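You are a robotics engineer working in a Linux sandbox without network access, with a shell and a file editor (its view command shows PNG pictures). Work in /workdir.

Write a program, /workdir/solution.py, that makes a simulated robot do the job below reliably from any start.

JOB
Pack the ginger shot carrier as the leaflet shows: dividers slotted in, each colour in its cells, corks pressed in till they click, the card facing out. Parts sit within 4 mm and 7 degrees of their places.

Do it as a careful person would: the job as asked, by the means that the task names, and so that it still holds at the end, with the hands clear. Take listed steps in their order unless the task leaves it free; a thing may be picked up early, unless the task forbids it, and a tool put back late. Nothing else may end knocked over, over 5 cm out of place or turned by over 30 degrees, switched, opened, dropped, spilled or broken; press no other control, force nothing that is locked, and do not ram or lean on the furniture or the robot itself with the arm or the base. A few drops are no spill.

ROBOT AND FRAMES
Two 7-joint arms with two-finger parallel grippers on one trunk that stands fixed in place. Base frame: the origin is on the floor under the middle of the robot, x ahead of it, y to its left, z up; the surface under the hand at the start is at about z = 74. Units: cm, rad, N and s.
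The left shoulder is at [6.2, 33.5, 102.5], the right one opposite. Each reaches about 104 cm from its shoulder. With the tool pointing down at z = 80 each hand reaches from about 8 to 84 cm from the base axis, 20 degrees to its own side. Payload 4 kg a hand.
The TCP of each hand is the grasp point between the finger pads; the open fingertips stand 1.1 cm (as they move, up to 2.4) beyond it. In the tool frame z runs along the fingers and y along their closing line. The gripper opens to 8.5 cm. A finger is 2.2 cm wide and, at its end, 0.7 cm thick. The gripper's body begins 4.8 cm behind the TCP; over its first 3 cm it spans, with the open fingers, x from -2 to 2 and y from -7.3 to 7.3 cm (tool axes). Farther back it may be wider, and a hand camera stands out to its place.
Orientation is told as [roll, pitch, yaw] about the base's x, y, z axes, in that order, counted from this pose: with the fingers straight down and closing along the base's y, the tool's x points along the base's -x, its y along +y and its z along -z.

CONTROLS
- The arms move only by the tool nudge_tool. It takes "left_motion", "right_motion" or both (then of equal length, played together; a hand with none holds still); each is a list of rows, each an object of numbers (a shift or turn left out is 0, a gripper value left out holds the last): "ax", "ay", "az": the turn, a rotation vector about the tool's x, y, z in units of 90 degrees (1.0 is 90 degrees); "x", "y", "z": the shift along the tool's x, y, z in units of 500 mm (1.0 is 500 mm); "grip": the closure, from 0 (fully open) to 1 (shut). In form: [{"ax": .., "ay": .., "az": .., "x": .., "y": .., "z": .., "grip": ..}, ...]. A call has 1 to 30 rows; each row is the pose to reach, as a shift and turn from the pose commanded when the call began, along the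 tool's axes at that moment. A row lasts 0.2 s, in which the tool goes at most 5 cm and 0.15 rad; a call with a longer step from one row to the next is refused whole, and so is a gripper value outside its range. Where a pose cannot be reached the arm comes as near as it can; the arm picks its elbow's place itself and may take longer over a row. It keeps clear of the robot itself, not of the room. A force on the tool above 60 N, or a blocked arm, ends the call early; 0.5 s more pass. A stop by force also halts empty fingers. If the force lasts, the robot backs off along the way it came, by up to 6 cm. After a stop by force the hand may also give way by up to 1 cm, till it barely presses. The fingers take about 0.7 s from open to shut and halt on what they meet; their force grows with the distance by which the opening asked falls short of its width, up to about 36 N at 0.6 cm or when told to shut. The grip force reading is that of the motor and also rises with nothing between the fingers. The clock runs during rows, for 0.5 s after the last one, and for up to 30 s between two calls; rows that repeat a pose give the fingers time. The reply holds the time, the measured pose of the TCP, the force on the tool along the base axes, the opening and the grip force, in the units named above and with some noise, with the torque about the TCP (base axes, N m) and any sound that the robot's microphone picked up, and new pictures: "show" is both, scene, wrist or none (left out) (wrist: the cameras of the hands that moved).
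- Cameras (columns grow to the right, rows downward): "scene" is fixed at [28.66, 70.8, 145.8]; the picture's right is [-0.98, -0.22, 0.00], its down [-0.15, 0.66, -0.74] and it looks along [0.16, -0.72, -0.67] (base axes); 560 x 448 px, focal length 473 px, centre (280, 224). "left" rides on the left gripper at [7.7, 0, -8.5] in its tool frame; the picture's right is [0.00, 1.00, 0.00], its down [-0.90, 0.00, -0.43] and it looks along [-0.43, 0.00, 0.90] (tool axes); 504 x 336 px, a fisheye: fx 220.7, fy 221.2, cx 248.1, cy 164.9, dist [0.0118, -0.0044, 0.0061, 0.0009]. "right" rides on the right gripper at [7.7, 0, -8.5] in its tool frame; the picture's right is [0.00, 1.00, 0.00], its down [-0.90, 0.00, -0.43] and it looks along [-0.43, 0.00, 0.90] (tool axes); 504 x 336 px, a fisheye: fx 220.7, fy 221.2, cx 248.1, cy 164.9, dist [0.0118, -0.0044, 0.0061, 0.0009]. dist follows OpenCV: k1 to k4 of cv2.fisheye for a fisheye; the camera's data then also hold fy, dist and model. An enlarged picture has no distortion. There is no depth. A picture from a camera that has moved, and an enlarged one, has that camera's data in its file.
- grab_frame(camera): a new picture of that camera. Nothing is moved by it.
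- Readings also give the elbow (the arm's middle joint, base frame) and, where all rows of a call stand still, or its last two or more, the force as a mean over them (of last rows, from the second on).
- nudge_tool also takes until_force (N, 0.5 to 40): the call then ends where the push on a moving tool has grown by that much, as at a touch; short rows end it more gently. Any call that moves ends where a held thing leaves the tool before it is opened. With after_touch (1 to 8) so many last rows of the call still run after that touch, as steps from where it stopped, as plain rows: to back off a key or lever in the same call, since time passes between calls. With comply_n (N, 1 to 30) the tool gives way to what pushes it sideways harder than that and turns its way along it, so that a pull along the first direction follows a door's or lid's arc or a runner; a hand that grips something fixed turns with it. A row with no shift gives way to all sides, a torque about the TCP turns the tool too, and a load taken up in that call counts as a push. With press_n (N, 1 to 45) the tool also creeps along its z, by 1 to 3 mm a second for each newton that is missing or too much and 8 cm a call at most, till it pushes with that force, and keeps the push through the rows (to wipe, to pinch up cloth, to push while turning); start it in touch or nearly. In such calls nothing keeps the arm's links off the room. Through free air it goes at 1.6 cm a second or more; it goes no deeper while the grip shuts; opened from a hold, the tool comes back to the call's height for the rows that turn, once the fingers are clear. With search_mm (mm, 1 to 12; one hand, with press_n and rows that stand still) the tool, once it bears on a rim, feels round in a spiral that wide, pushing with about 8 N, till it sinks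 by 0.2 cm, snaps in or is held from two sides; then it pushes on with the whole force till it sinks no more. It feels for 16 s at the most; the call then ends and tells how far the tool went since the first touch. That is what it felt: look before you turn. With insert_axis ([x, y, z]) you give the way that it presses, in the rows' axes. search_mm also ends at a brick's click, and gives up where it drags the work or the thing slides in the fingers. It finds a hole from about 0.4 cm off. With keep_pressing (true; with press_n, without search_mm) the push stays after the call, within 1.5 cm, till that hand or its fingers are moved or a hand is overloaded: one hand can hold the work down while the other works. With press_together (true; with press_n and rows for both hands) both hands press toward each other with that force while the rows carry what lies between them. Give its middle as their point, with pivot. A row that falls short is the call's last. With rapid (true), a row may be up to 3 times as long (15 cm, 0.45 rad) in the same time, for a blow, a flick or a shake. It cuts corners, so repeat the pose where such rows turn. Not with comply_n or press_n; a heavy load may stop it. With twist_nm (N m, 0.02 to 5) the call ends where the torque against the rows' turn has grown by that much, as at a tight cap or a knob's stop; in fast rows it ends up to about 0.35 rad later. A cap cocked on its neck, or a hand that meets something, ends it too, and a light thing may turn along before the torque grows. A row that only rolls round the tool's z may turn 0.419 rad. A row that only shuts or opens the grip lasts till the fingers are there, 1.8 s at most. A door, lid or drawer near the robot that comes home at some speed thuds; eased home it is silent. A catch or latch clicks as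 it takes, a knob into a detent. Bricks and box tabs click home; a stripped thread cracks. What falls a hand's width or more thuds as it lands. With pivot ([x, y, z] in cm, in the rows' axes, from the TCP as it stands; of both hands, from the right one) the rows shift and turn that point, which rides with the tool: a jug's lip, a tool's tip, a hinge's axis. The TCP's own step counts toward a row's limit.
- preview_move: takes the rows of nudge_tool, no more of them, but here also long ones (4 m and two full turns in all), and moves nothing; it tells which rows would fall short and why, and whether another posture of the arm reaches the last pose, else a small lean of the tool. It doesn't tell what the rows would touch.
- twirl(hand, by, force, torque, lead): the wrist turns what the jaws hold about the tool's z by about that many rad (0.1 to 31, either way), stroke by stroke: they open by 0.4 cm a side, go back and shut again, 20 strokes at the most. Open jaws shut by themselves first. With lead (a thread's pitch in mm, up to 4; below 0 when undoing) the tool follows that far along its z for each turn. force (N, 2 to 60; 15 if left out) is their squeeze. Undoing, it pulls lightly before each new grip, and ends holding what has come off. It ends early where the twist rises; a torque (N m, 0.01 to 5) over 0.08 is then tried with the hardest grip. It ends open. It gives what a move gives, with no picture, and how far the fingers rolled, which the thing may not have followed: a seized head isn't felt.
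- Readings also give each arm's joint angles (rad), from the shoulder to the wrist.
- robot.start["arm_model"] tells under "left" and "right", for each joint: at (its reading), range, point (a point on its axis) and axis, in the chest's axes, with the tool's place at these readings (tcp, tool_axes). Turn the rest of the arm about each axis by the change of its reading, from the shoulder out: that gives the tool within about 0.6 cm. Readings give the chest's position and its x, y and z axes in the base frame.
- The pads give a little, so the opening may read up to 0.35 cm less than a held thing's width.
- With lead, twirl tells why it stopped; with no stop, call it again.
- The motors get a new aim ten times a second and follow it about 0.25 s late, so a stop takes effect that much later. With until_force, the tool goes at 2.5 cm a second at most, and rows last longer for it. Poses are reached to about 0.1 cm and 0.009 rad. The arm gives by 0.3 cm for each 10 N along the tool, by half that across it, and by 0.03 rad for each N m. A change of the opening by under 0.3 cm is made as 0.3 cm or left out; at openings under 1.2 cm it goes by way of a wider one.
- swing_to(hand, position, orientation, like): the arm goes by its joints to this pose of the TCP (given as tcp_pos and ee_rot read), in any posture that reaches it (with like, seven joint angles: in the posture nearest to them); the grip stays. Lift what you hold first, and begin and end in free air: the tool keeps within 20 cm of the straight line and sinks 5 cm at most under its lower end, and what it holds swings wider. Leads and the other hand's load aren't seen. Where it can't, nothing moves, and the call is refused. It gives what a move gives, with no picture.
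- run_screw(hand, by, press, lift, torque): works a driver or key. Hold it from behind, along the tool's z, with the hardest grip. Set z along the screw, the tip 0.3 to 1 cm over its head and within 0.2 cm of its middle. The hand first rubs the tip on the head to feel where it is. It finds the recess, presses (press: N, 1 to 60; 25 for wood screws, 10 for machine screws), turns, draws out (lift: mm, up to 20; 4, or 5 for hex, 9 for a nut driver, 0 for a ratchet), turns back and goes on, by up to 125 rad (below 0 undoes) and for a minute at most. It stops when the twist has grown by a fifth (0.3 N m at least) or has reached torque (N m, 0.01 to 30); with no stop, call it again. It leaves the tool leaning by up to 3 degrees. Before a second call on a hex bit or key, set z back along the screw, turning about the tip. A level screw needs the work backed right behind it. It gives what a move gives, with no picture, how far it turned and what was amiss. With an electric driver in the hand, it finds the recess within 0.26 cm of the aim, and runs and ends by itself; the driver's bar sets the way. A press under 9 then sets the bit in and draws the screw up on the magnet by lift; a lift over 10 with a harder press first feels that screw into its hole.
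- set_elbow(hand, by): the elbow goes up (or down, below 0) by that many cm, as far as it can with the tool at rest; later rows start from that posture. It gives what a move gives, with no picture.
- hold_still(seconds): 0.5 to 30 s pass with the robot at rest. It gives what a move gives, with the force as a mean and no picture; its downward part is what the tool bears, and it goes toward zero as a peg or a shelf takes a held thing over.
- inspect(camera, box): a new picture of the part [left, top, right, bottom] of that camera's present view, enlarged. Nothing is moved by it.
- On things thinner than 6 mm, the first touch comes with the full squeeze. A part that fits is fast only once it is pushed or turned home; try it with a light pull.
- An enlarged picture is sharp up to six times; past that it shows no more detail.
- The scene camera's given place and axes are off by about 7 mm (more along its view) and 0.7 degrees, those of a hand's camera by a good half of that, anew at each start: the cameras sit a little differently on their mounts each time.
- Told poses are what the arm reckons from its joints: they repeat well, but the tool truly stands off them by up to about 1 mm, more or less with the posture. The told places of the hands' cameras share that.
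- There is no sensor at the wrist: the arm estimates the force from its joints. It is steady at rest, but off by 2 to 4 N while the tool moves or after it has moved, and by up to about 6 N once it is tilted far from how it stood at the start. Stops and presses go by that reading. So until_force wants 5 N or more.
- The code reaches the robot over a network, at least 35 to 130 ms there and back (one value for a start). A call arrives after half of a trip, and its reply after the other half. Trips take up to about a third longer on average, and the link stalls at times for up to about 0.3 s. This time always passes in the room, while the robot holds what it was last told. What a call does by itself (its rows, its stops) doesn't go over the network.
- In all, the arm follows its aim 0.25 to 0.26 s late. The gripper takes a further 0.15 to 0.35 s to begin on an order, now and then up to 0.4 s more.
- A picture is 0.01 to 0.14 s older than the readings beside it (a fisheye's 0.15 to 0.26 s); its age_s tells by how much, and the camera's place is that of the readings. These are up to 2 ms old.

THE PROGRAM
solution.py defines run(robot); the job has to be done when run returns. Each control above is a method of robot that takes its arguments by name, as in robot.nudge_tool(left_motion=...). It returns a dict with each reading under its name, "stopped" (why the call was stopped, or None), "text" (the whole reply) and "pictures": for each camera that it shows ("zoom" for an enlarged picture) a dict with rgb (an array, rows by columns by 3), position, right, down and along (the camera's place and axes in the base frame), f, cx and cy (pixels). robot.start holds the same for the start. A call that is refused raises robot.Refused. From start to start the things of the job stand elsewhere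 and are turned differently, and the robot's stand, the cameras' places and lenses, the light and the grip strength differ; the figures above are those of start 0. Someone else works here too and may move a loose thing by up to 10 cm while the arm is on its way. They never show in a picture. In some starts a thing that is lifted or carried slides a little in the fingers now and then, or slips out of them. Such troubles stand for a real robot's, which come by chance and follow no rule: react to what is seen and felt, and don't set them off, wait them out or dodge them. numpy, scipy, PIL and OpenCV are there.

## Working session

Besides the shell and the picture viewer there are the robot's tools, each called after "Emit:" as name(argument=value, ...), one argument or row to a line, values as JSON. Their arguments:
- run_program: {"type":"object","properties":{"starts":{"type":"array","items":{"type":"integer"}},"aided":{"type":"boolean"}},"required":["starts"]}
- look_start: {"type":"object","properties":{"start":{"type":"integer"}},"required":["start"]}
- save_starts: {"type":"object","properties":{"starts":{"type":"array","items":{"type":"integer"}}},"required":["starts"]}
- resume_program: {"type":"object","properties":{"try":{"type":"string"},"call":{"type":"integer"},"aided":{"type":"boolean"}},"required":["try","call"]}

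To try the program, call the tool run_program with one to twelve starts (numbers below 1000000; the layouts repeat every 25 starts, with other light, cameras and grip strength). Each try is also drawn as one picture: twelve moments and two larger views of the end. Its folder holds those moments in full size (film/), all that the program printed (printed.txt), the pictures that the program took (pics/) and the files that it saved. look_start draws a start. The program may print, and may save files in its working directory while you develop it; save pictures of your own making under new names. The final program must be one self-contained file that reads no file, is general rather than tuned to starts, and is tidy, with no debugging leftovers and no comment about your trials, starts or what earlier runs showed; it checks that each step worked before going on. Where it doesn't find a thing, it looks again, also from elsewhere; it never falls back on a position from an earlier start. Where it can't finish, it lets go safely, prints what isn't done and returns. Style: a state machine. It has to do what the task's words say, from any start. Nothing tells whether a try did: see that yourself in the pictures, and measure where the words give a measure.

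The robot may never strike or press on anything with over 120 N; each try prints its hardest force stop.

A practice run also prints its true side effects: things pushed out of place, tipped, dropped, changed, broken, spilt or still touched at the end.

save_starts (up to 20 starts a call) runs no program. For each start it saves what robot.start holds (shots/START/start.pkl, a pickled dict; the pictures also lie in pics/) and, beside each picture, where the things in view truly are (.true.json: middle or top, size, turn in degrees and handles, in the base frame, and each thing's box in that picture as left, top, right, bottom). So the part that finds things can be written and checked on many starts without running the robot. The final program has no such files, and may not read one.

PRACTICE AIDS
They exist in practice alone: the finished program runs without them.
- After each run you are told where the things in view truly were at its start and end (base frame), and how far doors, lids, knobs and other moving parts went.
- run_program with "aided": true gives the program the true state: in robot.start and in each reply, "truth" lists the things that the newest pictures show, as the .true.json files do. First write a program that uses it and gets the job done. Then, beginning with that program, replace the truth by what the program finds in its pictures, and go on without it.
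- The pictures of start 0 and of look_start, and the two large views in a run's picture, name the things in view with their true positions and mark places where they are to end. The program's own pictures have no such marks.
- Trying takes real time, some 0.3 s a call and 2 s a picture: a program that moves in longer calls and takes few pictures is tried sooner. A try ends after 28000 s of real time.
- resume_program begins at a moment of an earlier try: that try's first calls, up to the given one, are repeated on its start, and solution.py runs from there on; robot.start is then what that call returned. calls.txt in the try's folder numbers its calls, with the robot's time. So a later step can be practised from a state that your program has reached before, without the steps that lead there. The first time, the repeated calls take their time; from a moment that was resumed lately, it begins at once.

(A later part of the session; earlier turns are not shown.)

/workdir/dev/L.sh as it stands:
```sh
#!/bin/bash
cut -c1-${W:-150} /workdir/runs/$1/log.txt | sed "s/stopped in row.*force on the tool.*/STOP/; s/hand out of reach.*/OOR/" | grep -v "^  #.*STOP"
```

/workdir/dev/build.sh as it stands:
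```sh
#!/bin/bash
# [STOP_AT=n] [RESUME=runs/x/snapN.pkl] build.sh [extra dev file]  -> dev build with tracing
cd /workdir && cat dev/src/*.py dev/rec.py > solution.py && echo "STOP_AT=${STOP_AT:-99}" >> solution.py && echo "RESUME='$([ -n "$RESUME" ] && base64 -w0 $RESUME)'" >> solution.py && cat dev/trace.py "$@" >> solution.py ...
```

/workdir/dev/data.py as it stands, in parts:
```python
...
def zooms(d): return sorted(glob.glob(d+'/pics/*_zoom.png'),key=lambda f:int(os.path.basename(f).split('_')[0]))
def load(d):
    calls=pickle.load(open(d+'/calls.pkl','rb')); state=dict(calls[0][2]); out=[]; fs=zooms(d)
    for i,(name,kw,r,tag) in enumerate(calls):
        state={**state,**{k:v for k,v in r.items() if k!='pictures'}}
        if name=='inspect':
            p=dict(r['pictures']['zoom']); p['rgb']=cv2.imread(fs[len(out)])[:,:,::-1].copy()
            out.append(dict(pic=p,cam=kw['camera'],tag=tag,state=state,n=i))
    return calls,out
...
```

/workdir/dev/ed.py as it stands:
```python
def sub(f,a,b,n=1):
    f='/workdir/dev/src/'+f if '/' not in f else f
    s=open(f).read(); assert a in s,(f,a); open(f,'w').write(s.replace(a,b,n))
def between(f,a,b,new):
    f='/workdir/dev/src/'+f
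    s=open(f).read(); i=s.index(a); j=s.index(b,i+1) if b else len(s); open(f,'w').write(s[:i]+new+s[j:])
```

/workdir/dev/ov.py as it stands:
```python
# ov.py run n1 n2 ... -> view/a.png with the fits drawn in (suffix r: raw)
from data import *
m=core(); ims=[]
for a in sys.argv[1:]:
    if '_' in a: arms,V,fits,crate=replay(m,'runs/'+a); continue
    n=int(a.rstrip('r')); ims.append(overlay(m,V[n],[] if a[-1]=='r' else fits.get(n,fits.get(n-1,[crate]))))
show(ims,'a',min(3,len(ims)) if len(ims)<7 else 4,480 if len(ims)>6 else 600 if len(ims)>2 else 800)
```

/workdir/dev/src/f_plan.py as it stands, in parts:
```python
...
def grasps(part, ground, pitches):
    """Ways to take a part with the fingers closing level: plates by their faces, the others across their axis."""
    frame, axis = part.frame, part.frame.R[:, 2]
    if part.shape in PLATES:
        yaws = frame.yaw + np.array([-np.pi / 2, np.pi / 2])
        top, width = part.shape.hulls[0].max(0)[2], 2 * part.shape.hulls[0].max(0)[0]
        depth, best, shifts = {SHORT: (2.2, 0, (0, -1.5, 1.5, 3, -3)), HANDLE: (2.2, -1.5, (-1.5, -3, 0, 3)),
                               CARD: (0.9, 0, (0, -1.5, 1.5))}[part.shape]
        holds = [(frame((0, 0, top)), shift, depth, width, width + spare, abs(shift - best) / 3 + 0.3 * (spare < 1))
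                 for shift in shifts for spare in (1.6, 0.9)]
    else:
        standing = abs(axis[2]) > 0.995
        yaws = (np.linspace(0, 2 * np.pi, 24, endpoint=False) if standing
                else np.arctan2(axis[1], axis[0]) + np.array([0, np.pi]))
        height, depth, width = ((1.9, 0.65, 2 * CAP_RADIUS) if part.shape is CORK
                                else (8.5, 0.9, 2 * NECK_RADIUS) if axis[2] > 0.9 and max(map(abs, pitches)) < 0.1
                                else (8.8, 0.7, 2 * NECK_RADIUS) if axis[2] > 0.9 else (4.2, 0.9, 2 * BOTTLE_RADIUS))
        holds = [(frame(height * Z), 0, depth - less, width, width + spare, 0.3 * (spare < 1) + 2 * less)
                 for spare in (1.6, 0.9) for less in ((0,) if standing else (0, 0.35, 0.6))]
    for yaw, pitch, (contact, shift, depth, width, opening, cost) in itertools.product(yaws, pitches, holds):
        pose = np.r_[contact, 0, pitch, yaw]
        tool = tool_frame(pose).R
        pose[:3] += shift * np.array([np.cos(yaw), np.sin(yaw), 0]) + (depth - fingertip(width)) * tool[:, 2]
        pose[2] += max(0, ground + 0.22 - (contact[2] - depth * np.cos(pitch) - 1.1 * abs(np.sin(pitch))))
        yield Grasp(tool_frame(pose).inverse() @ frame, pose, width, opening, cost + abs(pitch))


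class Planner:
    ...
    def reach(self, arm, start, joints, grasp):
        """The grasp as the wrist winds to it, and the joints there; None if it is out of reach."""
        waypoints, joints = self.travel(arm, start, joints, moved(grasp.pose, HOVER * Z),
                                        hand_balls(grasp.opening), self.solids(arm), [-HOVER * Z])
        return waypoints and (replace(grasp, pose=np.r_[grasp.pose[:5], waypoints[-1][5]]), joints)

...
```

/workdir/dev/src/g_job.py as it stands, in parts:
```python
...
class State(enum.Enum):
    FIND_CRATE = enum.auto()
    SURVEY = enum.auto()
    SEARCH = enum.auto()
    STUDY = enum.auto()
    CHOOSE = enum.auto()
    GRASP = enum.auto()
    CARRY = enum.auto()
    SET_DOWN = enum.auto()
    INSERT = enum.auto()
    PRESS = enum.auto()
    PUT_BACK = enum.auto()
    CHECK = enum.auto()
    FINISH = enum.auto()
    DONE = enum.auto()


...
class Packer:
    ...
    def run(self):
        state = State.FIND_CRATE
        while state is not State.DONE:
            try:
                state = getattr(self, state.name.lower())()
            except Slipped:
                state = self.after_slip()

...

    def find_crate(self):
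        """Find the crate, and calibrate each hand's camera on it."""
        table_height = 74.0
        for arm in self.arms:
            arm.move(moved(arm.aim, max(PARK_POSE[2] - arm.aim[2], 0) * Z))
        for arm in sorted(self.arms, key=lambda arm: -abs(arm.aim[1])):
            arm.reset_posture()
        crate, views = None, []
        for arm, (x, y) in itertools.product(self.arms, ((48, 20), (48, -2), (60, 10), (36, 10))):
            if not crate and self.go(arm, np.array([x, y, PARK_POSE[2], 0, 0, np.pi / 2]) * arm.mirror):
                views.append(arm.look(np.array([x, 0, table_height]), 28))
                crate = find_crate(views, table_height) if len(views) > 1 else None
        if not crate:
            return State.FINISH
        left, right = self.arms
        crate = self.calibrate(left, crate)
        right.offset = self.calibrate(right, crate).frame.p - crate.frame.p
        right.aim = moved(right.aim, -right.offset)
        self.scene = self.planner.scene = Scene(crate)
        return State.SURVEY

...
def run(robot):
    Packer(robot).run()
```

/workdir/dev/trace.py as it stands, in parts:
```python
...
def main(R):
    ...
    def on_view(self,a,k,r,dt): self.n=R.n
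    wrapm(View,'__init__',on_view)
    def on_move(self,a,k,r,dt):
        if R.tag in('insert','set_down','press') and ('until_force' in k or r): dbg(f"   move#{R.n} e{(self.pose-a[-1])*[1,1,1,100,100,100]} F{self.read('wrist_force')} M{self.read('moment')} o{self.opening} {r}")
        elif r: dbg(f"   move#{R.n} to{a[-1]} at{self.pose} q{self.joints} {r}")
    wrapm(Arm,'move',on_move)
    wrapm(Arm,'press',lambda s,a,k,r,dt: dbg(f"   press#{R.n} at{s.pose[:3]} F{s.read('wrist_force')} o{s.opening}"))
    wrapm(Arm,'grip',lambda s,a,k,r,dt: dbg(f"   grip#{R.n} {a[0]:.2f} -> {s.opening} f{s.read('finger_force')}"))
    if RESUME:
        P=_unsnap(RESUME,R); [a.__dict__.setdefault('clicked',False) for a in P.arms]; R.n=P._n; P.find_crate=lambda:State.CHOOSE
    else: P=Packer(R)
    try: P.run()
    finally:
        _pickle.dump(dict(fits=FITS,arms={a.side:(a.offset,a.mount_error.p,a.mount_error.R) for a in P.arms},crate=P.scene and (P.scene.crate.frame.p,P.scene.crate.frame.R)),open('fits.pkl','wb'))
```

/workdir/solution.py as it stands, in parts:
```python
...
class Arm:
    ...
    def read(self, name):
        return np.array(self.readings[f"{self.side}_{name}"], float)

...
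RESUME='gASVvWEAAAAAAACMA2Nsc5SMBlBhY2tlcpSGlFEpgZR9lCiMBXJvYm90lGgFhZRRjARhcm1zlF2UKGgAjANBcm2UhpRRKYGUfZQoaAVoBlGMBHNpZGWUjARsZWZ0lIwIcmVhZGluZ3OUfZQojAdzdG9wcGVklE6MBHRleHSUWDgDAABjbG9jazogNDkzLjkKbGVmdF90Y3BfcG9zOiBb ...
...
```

```bash
cd /workdir/dev && W=170 ./L.sh 020_start4 | sed -n '1,46p'; echo ...; W=170 ./L.sh 020_start4 | tail -32
```

```text
== choose->GRASP #331 t494 cpu0.2 [9] right cork[37.96  0.89 76.21] T0.0 m0.72 grasp[37.96  0.89 78.55  0.    0.    0.  ] o4.4 packs=True goal[50.56 11.11 83.47] T0.00 ya
   fit#333 cork[37.99  0.9  76.21] T0.0 m0.71 |err[-0.01 -0.   -0.09] T0 d[ 0.03  0.   -0.  ] rot[ 0.    0.   -0.91]
   fit#335 cork[38.01  0.9  76.21] T0.0 m0.77 |err[ 0.01  0.   -0.09] T0 d[ 0.02  0.   -0.  ] rot[ 0.    0.   -0.79]
   grip#337 0.00 -> 2.8 f36.6
== grasp->CARRY #337 t503 cpu0.2 
== carry->INSERT #340 t512 cpu0.1 
   fit#341 cork[50.49 11.06 88.04] T1.1 m0.79 |err[-0.01 -0.04 -0.06] T0 d[-0.01 -0.02  0.02] rot[ 0.01 -1.33  0.  ]
   fit#341 ging[50.45 11.16 80.08] T0.0 m0.51 |err[ 0.05 -0.04 -0.12] T0 d[-0.07 -0.02  0.01] rot[-0.01 -0.01  0.  ]
   fit#343 cork[50.43 11.11 87.52] T0.2 m0.77 |err[ 0.03 -0.09 -0.08] T1 d[-0.01 -0.03  0.03] rot[ 0.02 -1.51  0.  ]
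   fit#343 ging[50.44 11.13 80.08] T0.0 m0.53 |err[ 0.04 -0.07 -0.12] T0 d[-0.09 -0.05  0.01] rot[-0.   -0.01  0.  ]
   move#344 e[ 0.04  0.03  0.18 -0.2   0.2  -0.1 ] F[0.1 1.  1.4] M[-0.23 -0.04  0.1 ] o2.8 None
   grip#345 3.68 -> 3.64 f0.0
== insert->PRESS #346 t519 cpu0.2 
   grip#347 0.00 -> 0.0 f29.7
   move#349 e[ 0.02 -0.03  0.51  0.    0.   -0.2 ] F[-0.4 -0.3  0. ] M[-0.22 -0.03  0.13] o0.0 STOP
  #350 t526.5 ['heard: snap']
   press#350 at[50.69 11.34 88.56] F[-4.2 -3.3 30.6] o0.0
== press->CHECK #351 t528 cpu0.0 
   fit#352 cork[50.53 11.2  84.83] T0.2 m0.82 |err[ 0.03 -0.   -0.07] T0 d[0.05 0.05 0.06] rot[-0.01 -0.33 -0.06]
== check->CHOOSE #352 t528 cpu0.1 
== choose->GRASP #352 t528 cpu0.2 [10] right cork[40.89 -8.97 76.27] T0.0 m0.71 grasp[40.89 -8.97 78.61  0.    0.   -3.14] o4.4 packs=True goal[45.46 11.1  83.47] T0.00 y
   fit#354 cork[40.94 -9.04 76.27] T0.0 m0.78 |err[ 0.04 -0.04 -0.03] T0 d[ 0.05 -0.07 -0.  ] rot[0.   0.   1.34]
   fit#356 cork[40.95 -9.03 76.27] T0.0 m0.80 |err[ 0.05 -0.03 -0.03] T0 d[ 0.01  0.01 -0.  ] rot[-0.   -0.01  0.49]
   grip#358 0.00 -> 2.8 f37.3
== grasp->CARRY #358 t537 cpu0.1 
== carry->INSERT #361 t546 cpu0.1 
   fit#362 cork[45.49 11.13 88.  ] T1.1 m0.72 |err[-0.01  0.03 -0.1 ] T0 d[0.03 0.02 0.  ] rot[0.02 1.67 0.  ]
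   fit#362 ging[45.51 11.1  80.08] T0.0 m0.44 |err[ 0.01  0.   -0.12] T0 d[0.14 0.01 0.01] rot[-0.  0. -0.]
   fit#365 cork[45.48 11.13 87.54] T0.3 m0.70 |err[-0.02  0.03 -0.06] T1 d[ 0.03  0.02 -0.  ] rot[0.02 1.41 0.  ]
   fit#365 ging[45.45 11.1  80.08] T0.0 m0.45 |err[-0.05 -0.   -0.12] T0 d[0.08 0.01 0.01] rot[0.01 0.01 0.  ]
   move#366 e[ 0.06 -0.01  0.17  0.2  -0.1   0.  ] F[0.6 0.8 2.3] M[-0.11  0.16  0.08] o2.8 None
   grip#367 3.68 -> 3.64 f0.1
== insert->PRESS #368 t555 cpu0.2 
   grip#369 0.00 -> 0.0 f29.3
   move#371 e[-0.03  0.01  0.52 -0.2   0.    0.  ] F[ 1.4 -1.4  0.2] M[0.17 0.33 0.09] o0.0 STOP
  #372 t562.1 ['heard: snap']
   press#372 at[45.66 11.36 88.55] F[-2.3 -3.2 30.7] o0.0
== press->CHECK #373 t564 cpu0.0 
   fit#374 cork[45.51 11.15 84.85] T0.1 m0.84 |err[ 0.01 -0.05 -0.05] T0 d[-0.03  0.03  0.09] rot[-0.17 -0.08 -0.04]
== check->CHOOSE #374 t564 cpu0.1 
== choose->GRASP #374 t564 cpu0.1 [11] right cork[ 56.49 -12.7   76.25] T0.0 m0.82 grasp[ 56.49 -12.7   78.59   0.     0.     0.  ] o4.4 packs=True goal[50.57  6.01 83.47
   fit#376 cork[ 56.47 -12.68  76.25] T0.0 m0.75 |err[-0.03  0.02 -0.05] T0 d[-0.02  0.01 -0.  ] rot[ 0.   -0.    0.47]
   fit#378 cork[ 56.52 -12.65  76.25] T0.0 m0.77 |err[ 0.02  0.05 -0.05] T0 d[ 0.05  0.03 -0.  ] rot[-0.    0.01  0.37]
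   grip#380 0.00 -> 2.76 f37.4
== grasp->CARRY #380 t573 cpu0.1 
== carry->INSERT #383 t582 cpu0.1 
...
   grip#443 0.00 -> 2.8 f36.8
== grasp->CARRY #443 t676 cpu0.1 
== carry->INSERT #446 t685 cpu0.1 
   fit#447 cork[45.39  0.87 87.97] T0.4 m0.70 |err[-0.01 -0.03 -0.13] T1 d[-0.03  0.02  0.05] rot[0.01 0.13 0.  ]
   fit#447 beet[45.64  0.9  80.08] T0.0 m0.48 |err[ 0.04  0.   -0.12] T0 d[0.18 0.09 0.01] rot[0.01 0.02 0.  ]
   fit#449 cork[45.63  0.89 87.48] T0.1 m0.69 |err[ 0.03 -0.01 -0.12] T1 d[-0.03  0.02  0.05] rot[0.01 0.19 0.  ]
   fit#449 beet[45.66  0.89 80.08] T0.0 m0.43 |err[ 0.06 -0.01 -0.12] T0 d[0.19 0.07 0.01] rot[-0.    0.02 -0.  ]
   move#450 e[0.   0.01 0.15 0.   0.   0.  ] F[ 0.6 -0.2  4.4] M[-0.1   0.21  0.21] o2.8 None
   grip#451 3.68 -> 3.64 f0.1
== insert->PRESS #452 t692 cpu0.2 
   grip#453 0.00 -> 0.0 f25.8
   move#455 e[ 0.08  0.02  0.57  0.   -0.2  -0.2 ] F[-1.1 -0.4  2. ] M[ 0.06 -0.13 -0.06] o0.0 STOP
  #456 t699.5 ['heard: snap']
   press#456 at[45.7   1.04 88.56] F[-2.5 -3.2 30.2] o0.0
== press->CHECK #457 t701 cpu0.0 
   fit#458 cork[45.64  0.95 84.85] T0.0 m0.82 |err[-0.06  0.05 -0.05] T0 d[0.02 0.04 0.08] rot[-0.04  0.01 -0.11]
== check->CHOOSE #458 t701 cpu0.0 
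== choose->GRASP #458 t701 cpu0.2 [15] right card[62.48  5.99 77.47] T0.0 m0.57 grasp[62.48  7.49 81.6   0.    0.   -1.57] o1.8 packs=True goal[42.11  6.   78.62] T0.00 y
   fit#460 card[62.53  5.97 77.47] T0.0 m0.89 |err[ 0.03 -0.03 -0.13] T0 d[ 0.04 -0.01  0.  ] rot[-0.01 -0.    0.03]
   fit#462 card[62.54  5.99 77.47] T0.0 m0.88 |err[ 0.04 -0.01 -0.13] T0 d[ 0.02  0.02 -0.  ] rot[-0.01  0.    0.03]
   grip#464 0.00 -> 0.2 f30.6
== grasp->CARRY #464 t711 cpu0.1 
== carry->INSERT #466 t716 cpu0.1 
   fit#468 card[40.52  5.77 83.1 ] T0.8 m0.84 |err[ 0.02 -0.13 -0.3 ] T0 d[ 0.01 -0.13 -0.23] rot[1.31 0.22 0.06]
   fit#468 crat[48.11  6.05 77.66] T0.0 m0.68 d[ 0.08  0.04 -0.01] rot[-0.   -0.   -0.04]
   move#471 e[ 0.02 -0.03  0.02 -0.2   0.    0.  ] F[ 1.   1.5 -0.8] M[-0.09  0.1   0.09] o0.2 None
   grip#472 1.10 -> 1.08 f0.1
== insert->CHECK #473 t724 cpu0.2 
   fit#475 card[42.15  6.14 79.55] T0.4 m0.61 |err[-0.05 -0.06 -0.05] T0 d[-0.06  0.14  0.08] rot[ 0.14 -0.75  0.12]
== check->CHOOSE #479 t731 cpu0.2 
== choose->FINISH #479 t731 cpu0.0 
== finish->DONE #480 t734 cpu0.0 
```

```bash
cd /workdir/dev && for r in 019_start16 019_start22; do W=150 ./L.sh $r | tail -14 | grep "fit\|move"; done; grep -n "inspect" ../runs/020_start4/calls.txt | tail -6; ls ../runs/020_start4/pics | tail -12
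```

```text
   fit#439 card[57.51 -3.98 77.52] T0.0 m0.86 |err[ 0.01  0.02 -0.08] T0 d[-0.01 -0.02 -0.  ] rot[-0.    0.    0.07]
   fit#441 card[57.51 -3.91 77.52] T0.0 m0.79 |err[ 0.01  0.09 -0.08] T0 d[-0.01  0.08 -0.  ] rot[-0.01 -0.    0.18]
   fit#447 card[35.46 -4.06 83.37] T0.4 m0.84 |err[-0.04  0.04 -0.03] T0 d[-0.01  0.01 -0.01] rot[-0.71 -0.22 -0.03]
   fit#447 crat[43.06 -3.93 77.72] T0.0 m0.82 d[ 0.05  0.06 -0.  ] rot[ 0.   -0.   -0.01]
   move#460 e[-0.02 -0.01 -0.02  0.    0.1   0.  ] F[-0.9  2.2  0.2] M[-0.22  0.02  0.28] o0.21 None
   fit#465 card[37.08 -4.08 79.52] T0.3 m0.87 |err[-0.02  0.02 -0.08] T0 d[ 0.   -0.1  -0.01] rot[-0.52  0.08 -0.31]
   fit#461 card[67.53  1.01 77.52] T0.0 m0.87 |err[ 0.03  0.01 -0.08] T0 d[-0.01  0.02  0.  ] rot[-0.   -0.01  0.24]
   fit#463 card[67.51  1.01 77.53] T0.0 m0.88 |err[ 0.01  0.01 -0.07] T0 d[-0.02 -0.    0.  ] rot[-0.   -0.    0.25]
   fit#469 card[45.48  1.06 83.53] T1.4 m0.78 |err[-0.02  0.06  0.03] T0 d[0.03 0.06 0.1 ] rot[ 2.71 -0.24 -0.12]
   fit#469 crat[53.06  1.04 77.72] T0.0 m0.69 d[ 0.    0.03 -0.  ] rot[-0.   -0.   -0.63]
   move#473 e[-0.02  0.03  0.    0.    0.    0.  ] F[ 1.6  0.9 -0.5] M[0.02 0.35 0.05] o0.2 None
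   fit#477 card[47.1   0.9  79.57] T0.3 m0.87 |err[ 0.    0.   -0.03] T0 d[-0.02 -0.17  0.05] rot[-0.46 -0.12  0.43]
462:462 708.4 s inspect
468:468 717.1 s inspect
469:469 717.2 s inspect
475:475 727.1 s inspect
477:477 729.3 s inspect
479:479 731.4 s inspect
511_zoom.json
511_zoom.png
517_zoom.json
517_zoom.png
518_zoom.json
518_zoom.png
525_zoom.json
525_zoom.png
527_zoom.json
527_zoom.png
529_zoom.json
529_zoom.png
```

```bash
cd /workdir/dev && ls ../runs/020_start4/pics | head -5; ls ../runs/020_start4; python3 - <<'E'
from ed import *
sub('/workdir/dev/data.py',"""    calls=pickle.load(open(d+'/calls.pkl','rb')); state=dict(calls[0][2]); out=[]; fs=zooms(d)
""","""    calls,fs=joined(d); state=dict(calls[0][2]); out=[]
""")
sub('/workdir/dev/data.py',"def load(d):","""def joined(d):
    calls=pickle.load(open(d+'/calls.pkl','rb')); k=sum(c[0]=='inspect' for c in calls); fs=zooms(d); fs=fs[len(fs)-k:]
    if os.path.exists(d+'/base.txt'):
        b=open(d+'/base.txt').read().strip(); n=int(b.split('snap')[1][:-4]); c0,f0=joined('/workdir/'+os.path.dirname(b)); c0=c0[:n+1]
        calls=c0+calls[1:]; fs=f0[:sum(c[0]=='inspect' for c in c0)]+fs
    return calls,fs
def load(d):""")
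sub('/workdir/dev/build.sh',"""&& cat dev/trace.py""","""&& echo "BASE='$RESUME'" >> solution.py && cat dev/trace.py""")
sub('/workdir/dev/trace.py',"    if RESUME:\n","    if RESUME:\n        open('base.txt','w').write(BASE)\n")
E
echo runs/019_start4/snap331.pkl > ../runs/020_start4/base.txt; cd /workdir; python3 dev/ov.py 020_start4 468 469 475 019_start22 469 470 019_start16 447
```

```text
374_zoom.json
374_zoom.png
376_zoom.json
376_zoom.png
378_zoom.json
calls.pkl
calls.txt
film
film.png
fits.pkl
log.txt
pics
printed.txt
snap331.pkl
snap352.pkl
snap374.pkl
snap395.pkl
snap416.pkl
snap437.pkl
snap458.pkl
snap479.pkl
solution.py
```

View /workdir/view/a.png

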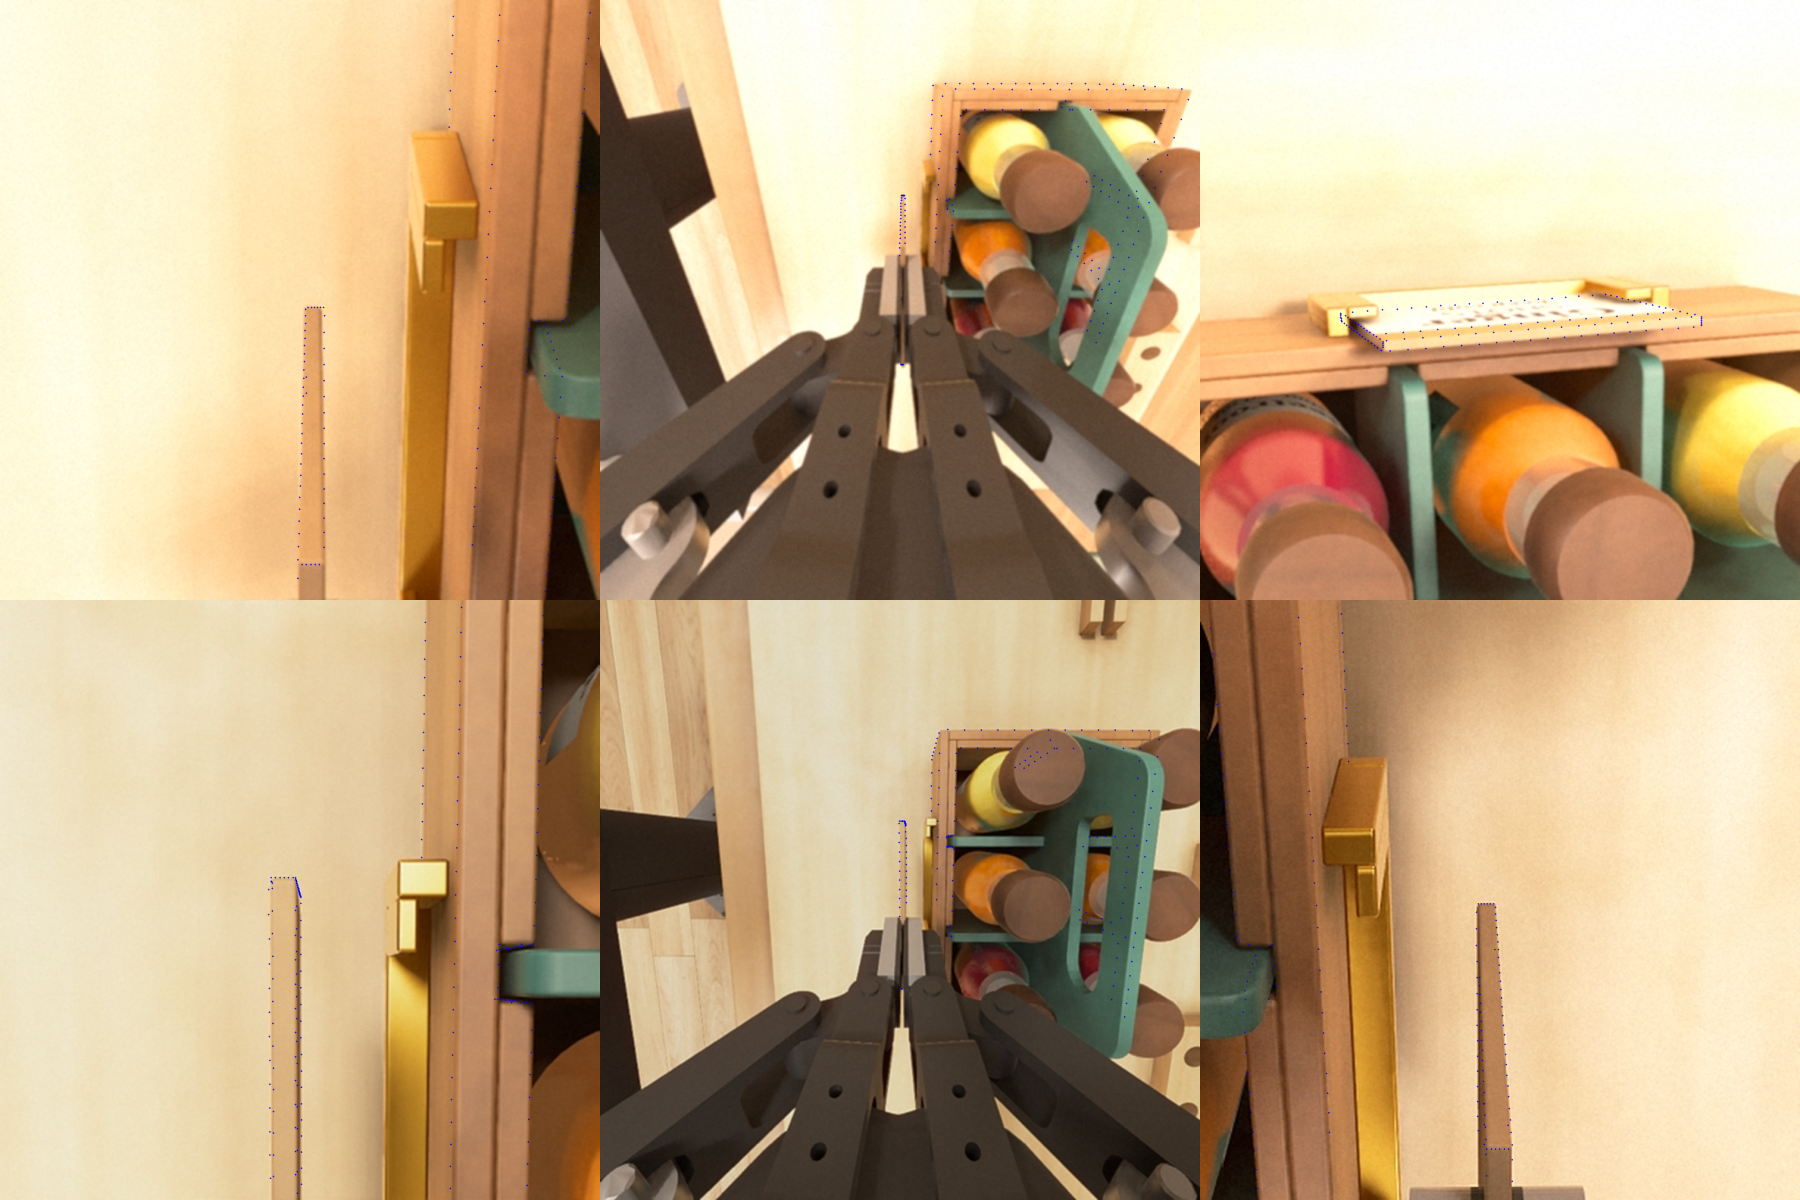

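```bash
cd /workdir/dev && python3 - <<'E'
from ed import *
sub('f_plan.py',"CARD: (0.9, 0, (0, -1.5, 1.5))","CARD: (0.9, 2, (2, 0, -2))")
E
./build.sh; cat > res.py <<'E'
"""res.py run... : one line per run: state counts, retries, end errors from the last truth"""
import sys,re,collections,glob
for d in sys.argv[1:]:
  for d in sorted(glob.glob('/workdir/runs/'+d+'*')):
    L=open(d+'/log.txt').read().splitlines(); c=collections.Counter(); notes=[]; k=None; moves=0
    for l in L:
        m=re.match(r'== (\w+)->(\w+) #(\d+) t(\d+) cpu([\d.]+) ?(.*)',l)
        if l.startswith('   move#') and ' e[' in l: moves+=1
        if 'REFUSED' in l or 'out of reach' in l or 'thud' in l or 'Traceback' in l: notes.append(l.strip()[:60])
        if not m: continue
        a,b,n=m[1],m[2],m[3]; c[a]+=1; t=m[4]
        if a=='choose' and b=='GRASP': k=re.match(r'\[(\d+)\]',m[6])[1]
        if a=='insert' and moves>(3 if int(k)<3 else 2 if int(k)<9 else 1): notes.append(f'retry[{k}]x{moves}#{n}')
        if (b in('SEARCH','PUT_BACK') or (b=='SURVEY' and a!='find_crate') or (a=='grasp' and b=='CHOOSE')): notes.append(f'{a}>{b}[{k}]#{n}')
        if float(m[5])>25: notes.append(f'cpu{m[5]}:{a}')
        moves=0
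    print(d.split('/')[-1],f"t{t} study{c['study']} set{c['set_down']} search{c['search']}",open(d+'/printed.txt').read().strip().replace('\n','|')[-150:],'::',' '.join(notes)[:700])
E
python3 res.py 019
```

```text
1768 solution.py
019_start16 t757 study2 set2 search0 The carrier is packed. :: 
019_start22 t700 study4 set2 search1 The carrier is packed. :: retry[0]x4#122 retry[1]x4#157 set_down>SEARCH[14]#410
019_start4 t2665 study19 set3 search12 Not packed: cork, cork, card :: retry[9]x8#414 insert>PUT_BACK[9]#414 put_back>SEARCH[9]#423 retry[13]x8#604 insert>PUT_BACK[13]#604 put_back>SEARCH[13]#613 retry[13]x8#736 insert>PUT_BACK[13]#736 put_back>SEARCH[13]#748 retry[13]x8#890 insert>PUT_BACK[13]#890 put_back>SEARCH[13]#906 retry[13]x8#1028 insert>PUT_BACK[13]#1028 put_back>SEARCH[13]#1041 retry[13]x8#1154 insert>PUT_BACK[13]#1154 put_back>SEARCH[13]#1162 retry[13]x8#1266 insert>PUT_BACK[13]#1266 put_back>SEARCH[13]#1274 retry[13]x8#1406 insert>PUT_BACK[13]#1406 put_back>SEARCH[13]#1415 retry[13]x8#1511 insert>PUT_BACK[13]#1511 put_back>SEARCH[13]#1525 retry[13]x8#1639 insert>PUT_BACK[13]#1639 put_back>SEARCH[13]#1647 retry[13]x8#1764 insert>PUT_BACK[13]#1764 put
```

Emit:
run_program(
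  starts=[1,5,6,8,9,10,18,23],
  aided=true,
)

```text
start 1: the program ran to its end; ended at 689 s after 454 calls; force stops 0; side effects: none; picture: runs/021_start1/film.png
truly, at the start (base frame, cm): short divider middle [53.0, 29.0, 78.1], turned -90.0 degrees; short divider middle [53.0, 15.0, 78.1], turned -90.0 degrees; handle divider middle [62.0, 22.0, 81.2], turned -90.0 degrees; ginger shot bottle middle [37.1, -17.5, 79.6], turned 45.0 degrees; ginger shot bottle middle [57.9, 11.1, 79.6], turned 112.0 degrees; turmeric shot bottle middle [53.6, -50.1, 75.9], turned -176.0 degrees; turmeric shot bottle middle [35.5, -26.3, 79.6], turned -109.0 degrees; beetroot shot bottle middle [39.9, 16.8, 79.6], turned -143.0 degrees; beetroot shot bottle middle [33.7, -37.9, 79.6], turned -164.0 degrees; label card middle [62.5, -4.0, 77.6], turned -90.0 degrees; cork stopper middle [37.3, -2.4, 76.3], turned 157.0 degrees; cork stopper middle [53.2, -26.5, 76.3], turned 5.0 degrees; cork stopper middle [42.8, -24.1, 76.3], turned 127.0 degrees; cork stopper middle [38.5, -44.0, 76.3], turned 134.0 degrees; cork stopper middle [44.8, -32.9, 76.3], turned -141.0 degrees; cork stopper middle [51.6, -37.4, 76.3], turned 73.0 degrees
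truly, at the end (base frame, cm): short divider middle [48.2, -1.4, 78.7], turned 180.0 degrees; short divider middle [48.1, -6.5, 78.7], turned 0.0 degrees; handle divider middle [48.1, -4.0, 81.8], turned -90.0 degrees; ginger shot bottle middle [50.6, 1.2, 80.2], turned -45.0 degrees; ginger shot bottle middle [45.5, 1.3, 80.2], turned 23.0 degrees; turmeric shot bottle middle [45.6, -3.8, 80.2], turned 105.0 degrees; turmeric shot bottle middle [50.7, -3.8, 80.2], turned 161.0 degrees; beetroot shot bottle middle [50.5, -8.9, 80.2], turned -54.0 degrees; beetroot shot bottle middle [45.7, -9.0, 80.2], turned -74.0 degrees; label card middle [42.1, -4.0, 79.6], turned -90.0 degrees; cork stopper middle [50.6, 1.2, 84.9], turned -23.0 degrees; cork stopper middle [50.7, -3.8, 84.9], turned -176.0 degrees; cork stopper middle [45.5, 1.3, 84.9], turned -53.0 degrees; cork stopper middle [45.7, -9.0, 84.9], turned -47.0 degrees; cork stopper middle [45.6, -3.8, 84.9], turned 39.0 degrees; cork stopper middle [50.5, -8.9, 84.9], turned -105.0 degrees
The carrier is packed.

start 5: the program ran to its end; ended at 978 s after 611 calls; force stops 0; side effects: none; picture: runs/021_start5/film.png
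truly, at the start (base frame, cm): short divider middle [53.0, 29.0, 78.1], turned -90.0 degrees; short divider middle [53.0, 15.0, 78.1], turned -90.0 degrees; handle divider middle [62.0, 22.0, 81.2], turned -90.0 degrees; ginger shot bottle middle [56.8, -25.6, 79.6], turned 45.0 degrees; ginger shot bottle middle [42.9, 23.6, 79.6], turned -33.0 degrees; turmeric shot bottle middle [37.5, -50.1, 75.9], turned -8.0 degrees; turmeric shot bottle middle [48.4, -24.1, 79.6], turned 14.0 degrees; beetroot shot bottle middle [30.2, 9.9, 79.6], turned 7.0 degrees; beetroot shot bottle middle [45.9, -37.3, 79.6], turned 91.0 degrees; label card middle [62.5, -4.0, 77.6], turned -90.0 degrees; cork stopper middle [61.0, 10.0, 76.3], turned 14.0 degrees; cork stopper middle [50.6, -30.5, 76.3], turned -59.0 degrees; cork stopper middle [37.8, -12.0, 76.3], turned -64.0 degrees; cork stopper middle [61.6, -50.1, 75.3], turned -3.0 degrees; cork stopper middle [39.6, -25.5, 76.3], turned 72.0 degrees; cork stopper middle [68.8, -23.9, 75.4], turned -69.0 degrees
truly, at the end (base frame, cm): short divider middle [48.1, -1.4, 78.7], turned 180.0 degrees; short divider middle [48.1, -6.4, 78.7], turned 0.0 degrees; handle divider middle [48.1, -3.9, 81.8], turned -90.0 degrees; ginger shot bottle middle [50.7, 1.2, 80.2], turned -45.0 degrees; ginger shot bottle middle [45.7, 1.2, 80.2], turned -123.0 degrees; turmeric shot bottle middle [45.6, -3.9, 80.2], turned 72.0 degrees; turmeric shot bottle middle [50.7, -3.9, 80.2], turned -76.0 degrees; beetroot shot bottle middle [50.6, -9.1, 80.2], turned 96.0 degrees; beetroot shot bottle middle [45.6, -9.0, 80.2], turned -179.0 degrees; label card middle [42.1, -3.9, 79.6], turned -90.0 degrees; cork stopper middle [45.7, 1.2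, 84.9], turned -76.0 degrees; cork stopper middle [45.6, -3.9, 84.9], turned 122.0 degrees; cork stopper middle [50.7, 1.2, 84.9], turned 117.0 degrees; cork stopper middle [50.6, -9.1, 84.9], turned 9.0 degrees; cork stopper middle [50.7, -3.9, 84.9], turned -18.0 degrees; cork stopper middle [45.6, -9.0, 84.9], turned -86.0 degrees
The carrier is packed.

start 6: the program ran to its end; ended at 407 s after 306 calls; force stops 0; side effects: none; picture: runs/021_start6/film.png
truly, at the start (base frame, cm): short divider middle [48.0, 34.0, 78.1], turned -90.0 degrees; short divider middle [48.0, 20.0, 78.1], turned -90.0 degrees; handle divider middle [57.0, 27.0, 81.2], turned -90.0 degrees; ginger shot bottle middle [30.4, 6.6, 79.6], turned 15.0 degrees; ginger shot bottle middle [52.9, 20.3, 79.6], turned -166.0 degrees; turmeric shot bottle middle [42.0, -25.4, 79.6], turned 59.0 degrees; turmeric shot bottle middle [40.2, -45.8, 75.9], turned 177.0 degrees; beetroot shot bottle middle [36.8, 39.4, 79.6], turned 103.0 degrees; beetroot shot bottle middle [26.6, -0.8, 79.6], turned -81.0 degrees; label card middle [57.5, 1.0, 77.6], turned -90.0 degrees; cork stopper middle [50.3, -32.5, 76.3], turned -1.0 degrees; cork stopper middle [37.0, -44.7, 75.3], turned -49.0 degrees; cork stopper middle [31.9, -14.3, 76.3], turned -22.0 degrees; cork stopper middle [36.7, -18.9, 76.3], turned -176.0 degrees; cork stopper middle [34.1, -24.6, 76.3], turned -108.0 degrees; cork stopper middle [69.9, -29.8, 75.3], turned 51.0 degrees
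truly, at the end (base frame, cm): short divider middle [43.0, 3.6, 78.7], turned -180.0 degrees; short divider middle [43.0, -1.5, 78.7], turned 0.0 degrees; handle divider middle [43.0, 1.0, 81.8], turned -90.0 degrees; ginger shot bottle middle [45.6, 6.2, 80.2], turned -165.0 degrees; ginger shot bottle middle [40.4, 6.2, 80.2], turned 14.0 degrees; turmeric shot bottle middle [45.5, 1.1, 80.2], turned -34.0 degrees; turmeric shot bottle middle [40.2, -45.8, 75.9], turned 177.0 degrees; beetroot shot bottle middle [36.8, 39.4, 79.6], turned 103.0 degrees; beetroot shot bottle middle [26.6, -0.8, 79.6], turned -81.0 degrees; label card middle [57.5, 1.0, 77.6], turned -90.0 degrees; cork stopper middle [50.3, -32.5, 76.3], turned -1.0 degrees; cork stopper middle [37.0, -44.7, 75.3], turned -49.0 degrees; cork stopper middle [31.9, -14.3, 76.3], turned -22.0 degrees; cork stopper middle [36.7, -18.9, 76.3], turned -176.0 degrees; cork stopper middle [34.1, -24.6, 76.3], turned -108.0 degrees; cork stopper middle [69.9, -29.8, 75.3], turned 51.0 degrees
Not packed: turmeric bottle, beetroot bottle, beetroot bottle, cork, cork, cork, cork, cork, cork, card

start 8: the program ran to its end; ended at 502 s after 393 calls; force stops 0; side effects: none; picture: runs/021_start8/film.png
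truly, at the start (base frame, cm): short divider middle [48.0, 34.0, 78.1], turned -90.0 degrees; short divider middle [48.0, 20.0, 78.1], turned -90.0 degrees; handle divider middle [57.0, 27.0, 81.2], turned -90.0 degrees; ginger shot bottle middle [27.9, 5.4, 79.6], turned -120.0 degrees; ginger shot bottle middle [53.0, 38.5, 79.6], turned -106.0 degrees; turmeric shot bottle middle [68.4, -27.3, 75.9], turned -89.0 degrees; turmeric shot bottle middle [31.3, -5.8, 79.6], turned -43.0 degrees; beetroot shot bottle middle [33.1, -13.6, 79.6], turned 162.0 degrees; beetroot shot bottle middle [25.8, -23.6, 79.6], turned 114.0 degrees; label card middle [57.5, 1.0, 77.6], turned -90.0 degrees; cork stopper middle [46.7, -25.5, 76.3], turned 59.0 degrees; cork stopper middle [52.2, -39.5, 76.3], turned 154.0 degrees; cork stopper middle [25.3, -9.9, 76.3], turned 25.0 degrees; cork stopper middle [52.8, -29.3, 76.3], turned -32.0 degrees; cork stopper middle [38.0, -37.5, 76.3], turned 54.0 degrees; cork stopper middle [61.5, -43.0, 75.2], turned -151.0 degrees
truly, at the end (base frame, cm): short divider middle [43.0, 3.6, 78.7], turned 180.0 degrees; short divider middle [43.0, -1.6, 78.7], turned 0.0 degrees; handle divider middle [43.0, 1.0, 81.8], turned -90.0 degrees; ginger shot bottle middle [45.5, 6.1, 80.2], turned 63.0 degrees; ginger shot bottle middle [40.4, 6.1, 80.2], turned 74.0 degrees; turmeric shot bottle middle [28.4, 15.0, 79.6], turned -98.0 degrees; turmeric shot bottle middle [45.6, 1.0, 80.2], turned -134.0 degrees; beetroot shot bottle middle [33.1, -13.6, 79.6], turned 162.0 degrees; beetroot shot bottle middle [25.8, -23.6, 79.6], turned 114.0 degrees; label card middle [57.5, 1.0, 77.6], turned -90.0 degrees; cork stopper middle [46.7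, -25.5, 76.3], turned 59.0 degrees; cork stopper middle [52.2, -39.5, 76.3], turned 154.0 degrees; cork stopper middle [25.3, -9.9, 76.3], turned 25.0 degrees; cork stopper middle [52.8, -29.3, 76.3], turned -32.0 degrees; cork stopper middle [38.0, -37.5, 76.3], turned 54.0 degrees; cork stopper middle [61.5, -43.0, 75.2], turned -151.0 degrees
The short divider slipped out of the fingers.
Not packed: turmeric bottle, beetroot bottle, beetroot bottle, cork, cork, cork, cork, cork, cork, card

start 9: the program ran to its end; ended at 758 s after 500 calls; force stops 0; side effects: none; picture: runs/021_start9/film.png
truly, at the start (base frame, cm): short divider middle [53.0, 34.0, 78.1], turned -90.0 degrees; short divider middle [53.0, 20.0, 78.1], turned -90.0 degrees; handle divider middle [62.0, 27.0, 81.2], turned -90.0 degrees; ginger shot bottle middle [35.6, 12.4, 79.6], turned -20.0 degrees; ginger shot bottle middle [34.9, 5.6, 79.6], turned -97.0 degrees; turmeric shot bottle middle [36.4, -4.1, 79.6], turned 125.0 degrees; turmeric shot bottle middle [31.9, -20.4, 79.6], turned 49.0 degrees; beetroot shot bottle middle [37.4, 28.5, 79.6], turned -157.0 degrees; beetroot shot bottle middle [66.2, -46.4, 75.9], turned -179.0 degrees; label card middle [62.5, 1.0, 77.6], turned -90.0 degrees; cork stopper middle [51.0, -28.5, 76.3], turned -135.0 degrees; cork stopper middle [33.1, -30.1, 76.3], turned -74.0 degrees; cork stopper middle [68.0, -33.3, 75.3], turned -49.0 degrees; cork stopper middle [54.9, -39.8, 76.3], turned -77.0 degrees; cork stopper middle [44.0, -28.0, 76.3], turned 100.0 degrees; cork stopper middle [56.9, -25.6, 76.3], turned 135.0 degrees
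truly, at the end (base frame, cm): short divider middle [48.1, 3.7, 78.7], turned 180.0 degrees; short divider middle [48.1, -1.5, 78.7], turned 0.0 degrees; handle divider middle [48.1, 1.1, 81.8], turned -90.0 degrees; ginger shot bottle middle [45.6, 6.2, 80.2], turned 160.0 degrees; ginger shot bottle middle [50.6, 6.3, 80.2], turned 83.0 degrees; turmeric shot bottle middle [50.6, 1.0, 80.2], turned -55.0 degrees; turmeric shot bottle middle [45.6, 1.2, 80.2], turned 138.0 degrees; beetroot shot bottle middle [50.7, -4.1, 80.2], turned -67.0 degrees; beetroot shot bottle middle [45.5, -4.0, 80.2], turned -9.0 degrees; label card middle [42.1, 1.2, 79.6], turned -90.0 degrees; cork stopper middle [50.6, 1.0, 84.9], turned 46.0 degrees; cork stopper middle [45.6, 1.2, 84.9], turned 104.0 degrees; cork stopper middle [50.7, -4.1, 84.9], turned 130.0 degrees; cork stopper middle [45.5, -4.0, 84.9], turned 103.0 degrees; cork stopper middle [45.6, 6.2, 84.9], turned -79.0 degrees; cork stopper middle [50.6, 6.3, 84.9], turned -46.0 degrees
The carrier is packed.

start 10: the program ran to its end; ended at 678 s after 438 calls; force stops 0; side effects: none; picture: runs/021_start10/film.png
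truly, at the start (base frame, cm): short divider middle [58.0, 34.0, 78.1], turned -90.0 degrees; short divider middle [58.0, 20.0, 78.1], turned -90.0 degrees; handle divider middle [67.0, 27.0, 81.2], turned -90.0 degrees; ginger shot bottle middle [45.9, -33.9, 79.6], turned 132.0 degrees; ginger shot bottle middle [50.5, 20.6, 79.6], turned -178.0 degrees; turmeric shot bottle middle [41.4, -4.8, 79.6], turned -138.0 degrees; turmeric shot bottle middle [78.5, -32.8, 75.9], turned -86.0 degrees; beetroot shot bottle middle [62.9, 47.9, 75.9], turned -4.0 degrees; beetroot shot bottle middle [45.0, -24.8, 79.6], turned -10.0 degrees; label card middle [67.5, 1.0, 77.6], turned -90.0 degrees; cork stopper middle [54.4, -29.4, 76.3], turned -67.0 degrees; cork stopper middle [36.9, -24.0, 76.3], turned 177.0 degrees; cork stopper middle [52.0, -37.4, 76.3], turned 166.0 degrees; cork stopper middle [46.9, -46.3, 75.3], turned 2.0 degrees; cork stopper middle [60.7, -19.7, 76.3], turned -179.0 degrees; cork stopper middle [57.4, -38.6, 76.3], turned 140.0 degrees
truly, at the end (base frame, cm): short divider middle [53.0, 3.6, 78.7], turned 0.0 degrees; short divider middle [53.0, -1.5, 78.7], turned 0.0 degrees; handle divider middle [53.0, 1.1, 81.8], turned -90.0 degrees; ginger shot bottle middle [50.6, 6.2, 80.2], turned -138.0 degrees; ginger shot bottle middle [55.6, 6.2, 80.2], turned 2.0 degrees; turmeric shot bottle middle [55.6, 1.1, 80.2], turned 38.0 degrees; turmeric shot bottle middle [38.1, -10.8, 79.6], turned -104.0 degrees; beetroot shot bottle middle [62.9, 47.9, 75.9], turned -4.0 degrees; beetroot shot bottle middle [45.0, -24.8, 79.6], turned -10.0 degrees; label card middle [67.5, 1.0, 77.6], turned -90.0 degrees; cork stopper middle [54.4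, -29.4, 76.3], turned -67.0 degrees; cork stopper middle [36.9, -24.0, 76.3], turned 177.0 degrees; cork stopper middle [52.0, -37.4, 76.3], turned 166.0 degrees; cork stopper middle [46.9, -46.3, 75.3], turned 2.0 degrees; cork stopper middle [60.7, -19.7, 76.3], turned -179.0 degrees; cork stopper middle [57.4, -38.6, 76.3], turned 140.0 degrees
  return _methods._mean(a, axis=axis, dtype=dtype,
  ret = ret.dtype.type(ret / rcount)
The short divider slipped out of the fingers.
Not packed: turmeric bottle, beetroot bottle, beetroot bottle, cork, cork, cork, cork, cork, cork, card

start 18: the program ran to its end; ended at 787 s after 509 calls; force stops 0; side effects: none; picture: runs/021_start18/film.png
truly, at the start (base frame, cm): short divider middle [58.0, 34.0, 78.1], turned -90.0 degrees; short divider middle [58.0, 20.0, 78.1], turned -90.0 degrees; handle divider middle [67.0, 27.0, 81.2], turned -90.0 degrees; ginger shot bottle middle [42.1, -9.0, 79.6], turned 75.0 degrees; ginger shot bottle middle [46.2, 29.5, 79.6], turned -70.0 degrees; turmeric shot bottle middle [56.7, -39.0, 79.6], turned 162.0 degrees; turmeric shot bottle middle [61.9, -30.8, 79.6], turned -172.0 degrees; beetroot shot bottle middle [62.9, 40.5, 79.6], turned 134.0 degrees; beetroot shot bottle middle [65.0, -46.3, 75.9], turned 0.0 degrees; label card middle [67.5, 1.0, 77.6], turned -90.0 degrees; cork stopper middle [42.1, -33.0, 76.3], turned 128.0 degrees; cork stopper middle [67.5, -17.3, 76.7], turned 90.0 degrees; cork stopper middle [71.7, -17.6, 76.3], turned 90.0 degrees; cork stopper middle [50.1, -29.3, 76.3], turned 176.0 degrees; cork stopper middle [48.6, -21.6, 76.3], turned -68.0 degrees; cork stopper middle [60.5, -22.9, 76.3], turned 62.0 degrees
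truly, at the end (base frame, cm): short divider middle [53.1, 3.6, 78.7], turned -180.0 degrees; short divider middle [53.1, -1.5, 78.7], turned 0.0 degrees; handle divider middle [53.2, 1.0, 81.8], turned -90.0 degrees; ginger shot bottle middle [55.7, 6.3, 80.2], turned -14.0 degrees; ginger shot bottle middle [50.7, 6.2, 80.2], turned -160.0 degrees; turmeric shot bottle middle [50.7, 1.2, 80.2], turned -17.0 degrees; turmeric shot bottle middle [55.6, 1.2, 80.2], turned 99.0 degrees; beetroot shot bottle middle [55.7, -3.9, 80.2], turned -137.0 degrees; beetroot shot bottle middle [50.7, -4.0, 80.2], turned 144.0 degrees; label card middle [47.2, 1.0, 79.6], turned -90.0 degrees; cork stopper middle [55.7, -3.9, 84.9], turned -52.0 degrees; cork stopper middle [55.7, 6.3, 84.9], turned -90.0 degrees; cork stopper middle [55.6, 1.2, 84.9], turned -87.0 degrees; cork stopper middle [50.7, 1.2, 84.9], turned -3.0 degrees; cork stopper middle [50.7, -4.0, 84.9], turned 62.0 degrees; cork stopper middle [50.7, 6.2, 84.9], turned -115.0 degrees
The carrier is packed.

start 23: the program ran to its end; ended at 325 s after 287 calls; force stops 0; side effects: none; picture: runs/021_start23/film.png
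truly, at the start (base frame, cm): short divider middle [53.0, 39.0, 78.1], turned -90.0 degrees; short divider middle [53.0, 25.0, 78.1], turned -90.0 degrees; handle divider middle [62.0, 32.0, 81.2], turned -90.0 degrees; ginger shot bottle middle [31.4, -30.8, 79.6], turned 162.0 degrees; ginger shot bottle middle [37.2, 29.5, 79.6], turned 21.0 degrees; turmeric shot bottle middle [38.1, -33.7, 79.6], turned -18.0 degrees; turmeric shot bottle middle [30.2, 11.9, 79.6], turned 88.0 degrees; beetroot shot bottle middle [36.6, 3.3, 79.6], turned 6.0 degrees; beetroot shot bottle middle [51.1, -33.2, 79.6], turned -42.0 degrees; label card middle [62.5, 6.0, 77.6], turned -90.0 degrees; cork stopper middle [37.9, -8.4, 76.3], turned -161.0 degrees; cork stopper middle [65.6, -26.7, 76.4], turned 134.0 degrees; cork stopper middle [47.6, -15.4, 76.3], turned -123.0 degrees; cork stopper middle [34.1, -23.6, 76.3], turned 99.0 degrees; cork stopper middle [54.3, -22.2, 76.3], turned 109.0 degrees; cork stopper middle [73.0, -34.0, 75.3], turned -91.0 degrees
truly, at the end (base frame, cm): short divider middle [48.0, 8.6, 78.7], turned 179.0 degrees; short divider middle [47.9, 3.5, 78.7], turned 0.0 degrees; handle divider middle [55.7, 32.1, 76.6], turned -90.0 degrees; ginger shot bottle middle [31.4, -30.8, 79.6], turned 162.0 degrees; ginger shot bottle middle [37.2, 29.5, 79.6], turned 21.0 degrees; turmeric shot bottle middle [38.1, -33.7, 79.6], turned -18.0 degrees; turmeric shot bottle middle [30.2, 11.9, 79.6], turned 88.0 degrees; beetroot shot bottle middle [36.6, 3.3, 79.6], turned 6.0 degrees; beetroot shot bottle middle [51.1, -33.2, 79.6], turned -42.0 degrees; label card middle [62.5, 6.0, 77.6], turned -90.0 degrees; cork stopper middle [37.9, -8.4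, 76.3], turned -161.0 degrees; cork stopper middle [65.6, -26.7, 76.4], turned 134.0 degrees; cork stopper middle [47.6, -15.4, 76.3], turned -123.0 degrees; cork stopper middle [34.1, -23.6, 76.3], turned 99.0 degrees; cork stopper middle [54.3, -22.2, 76.3], turned 109.0 degrees; cork stopper middle [73.0, -34.0, 75.3], turned -91.0 degrees
The handle divider slipped out of the fingers.
Not packed: handle divider, ginger bottle, ginger bottle, turmeric bottle, turmeric bottle, beetroot bottle, beetroot bottle, cork, cork, cork, cork, cork, cork, card
```

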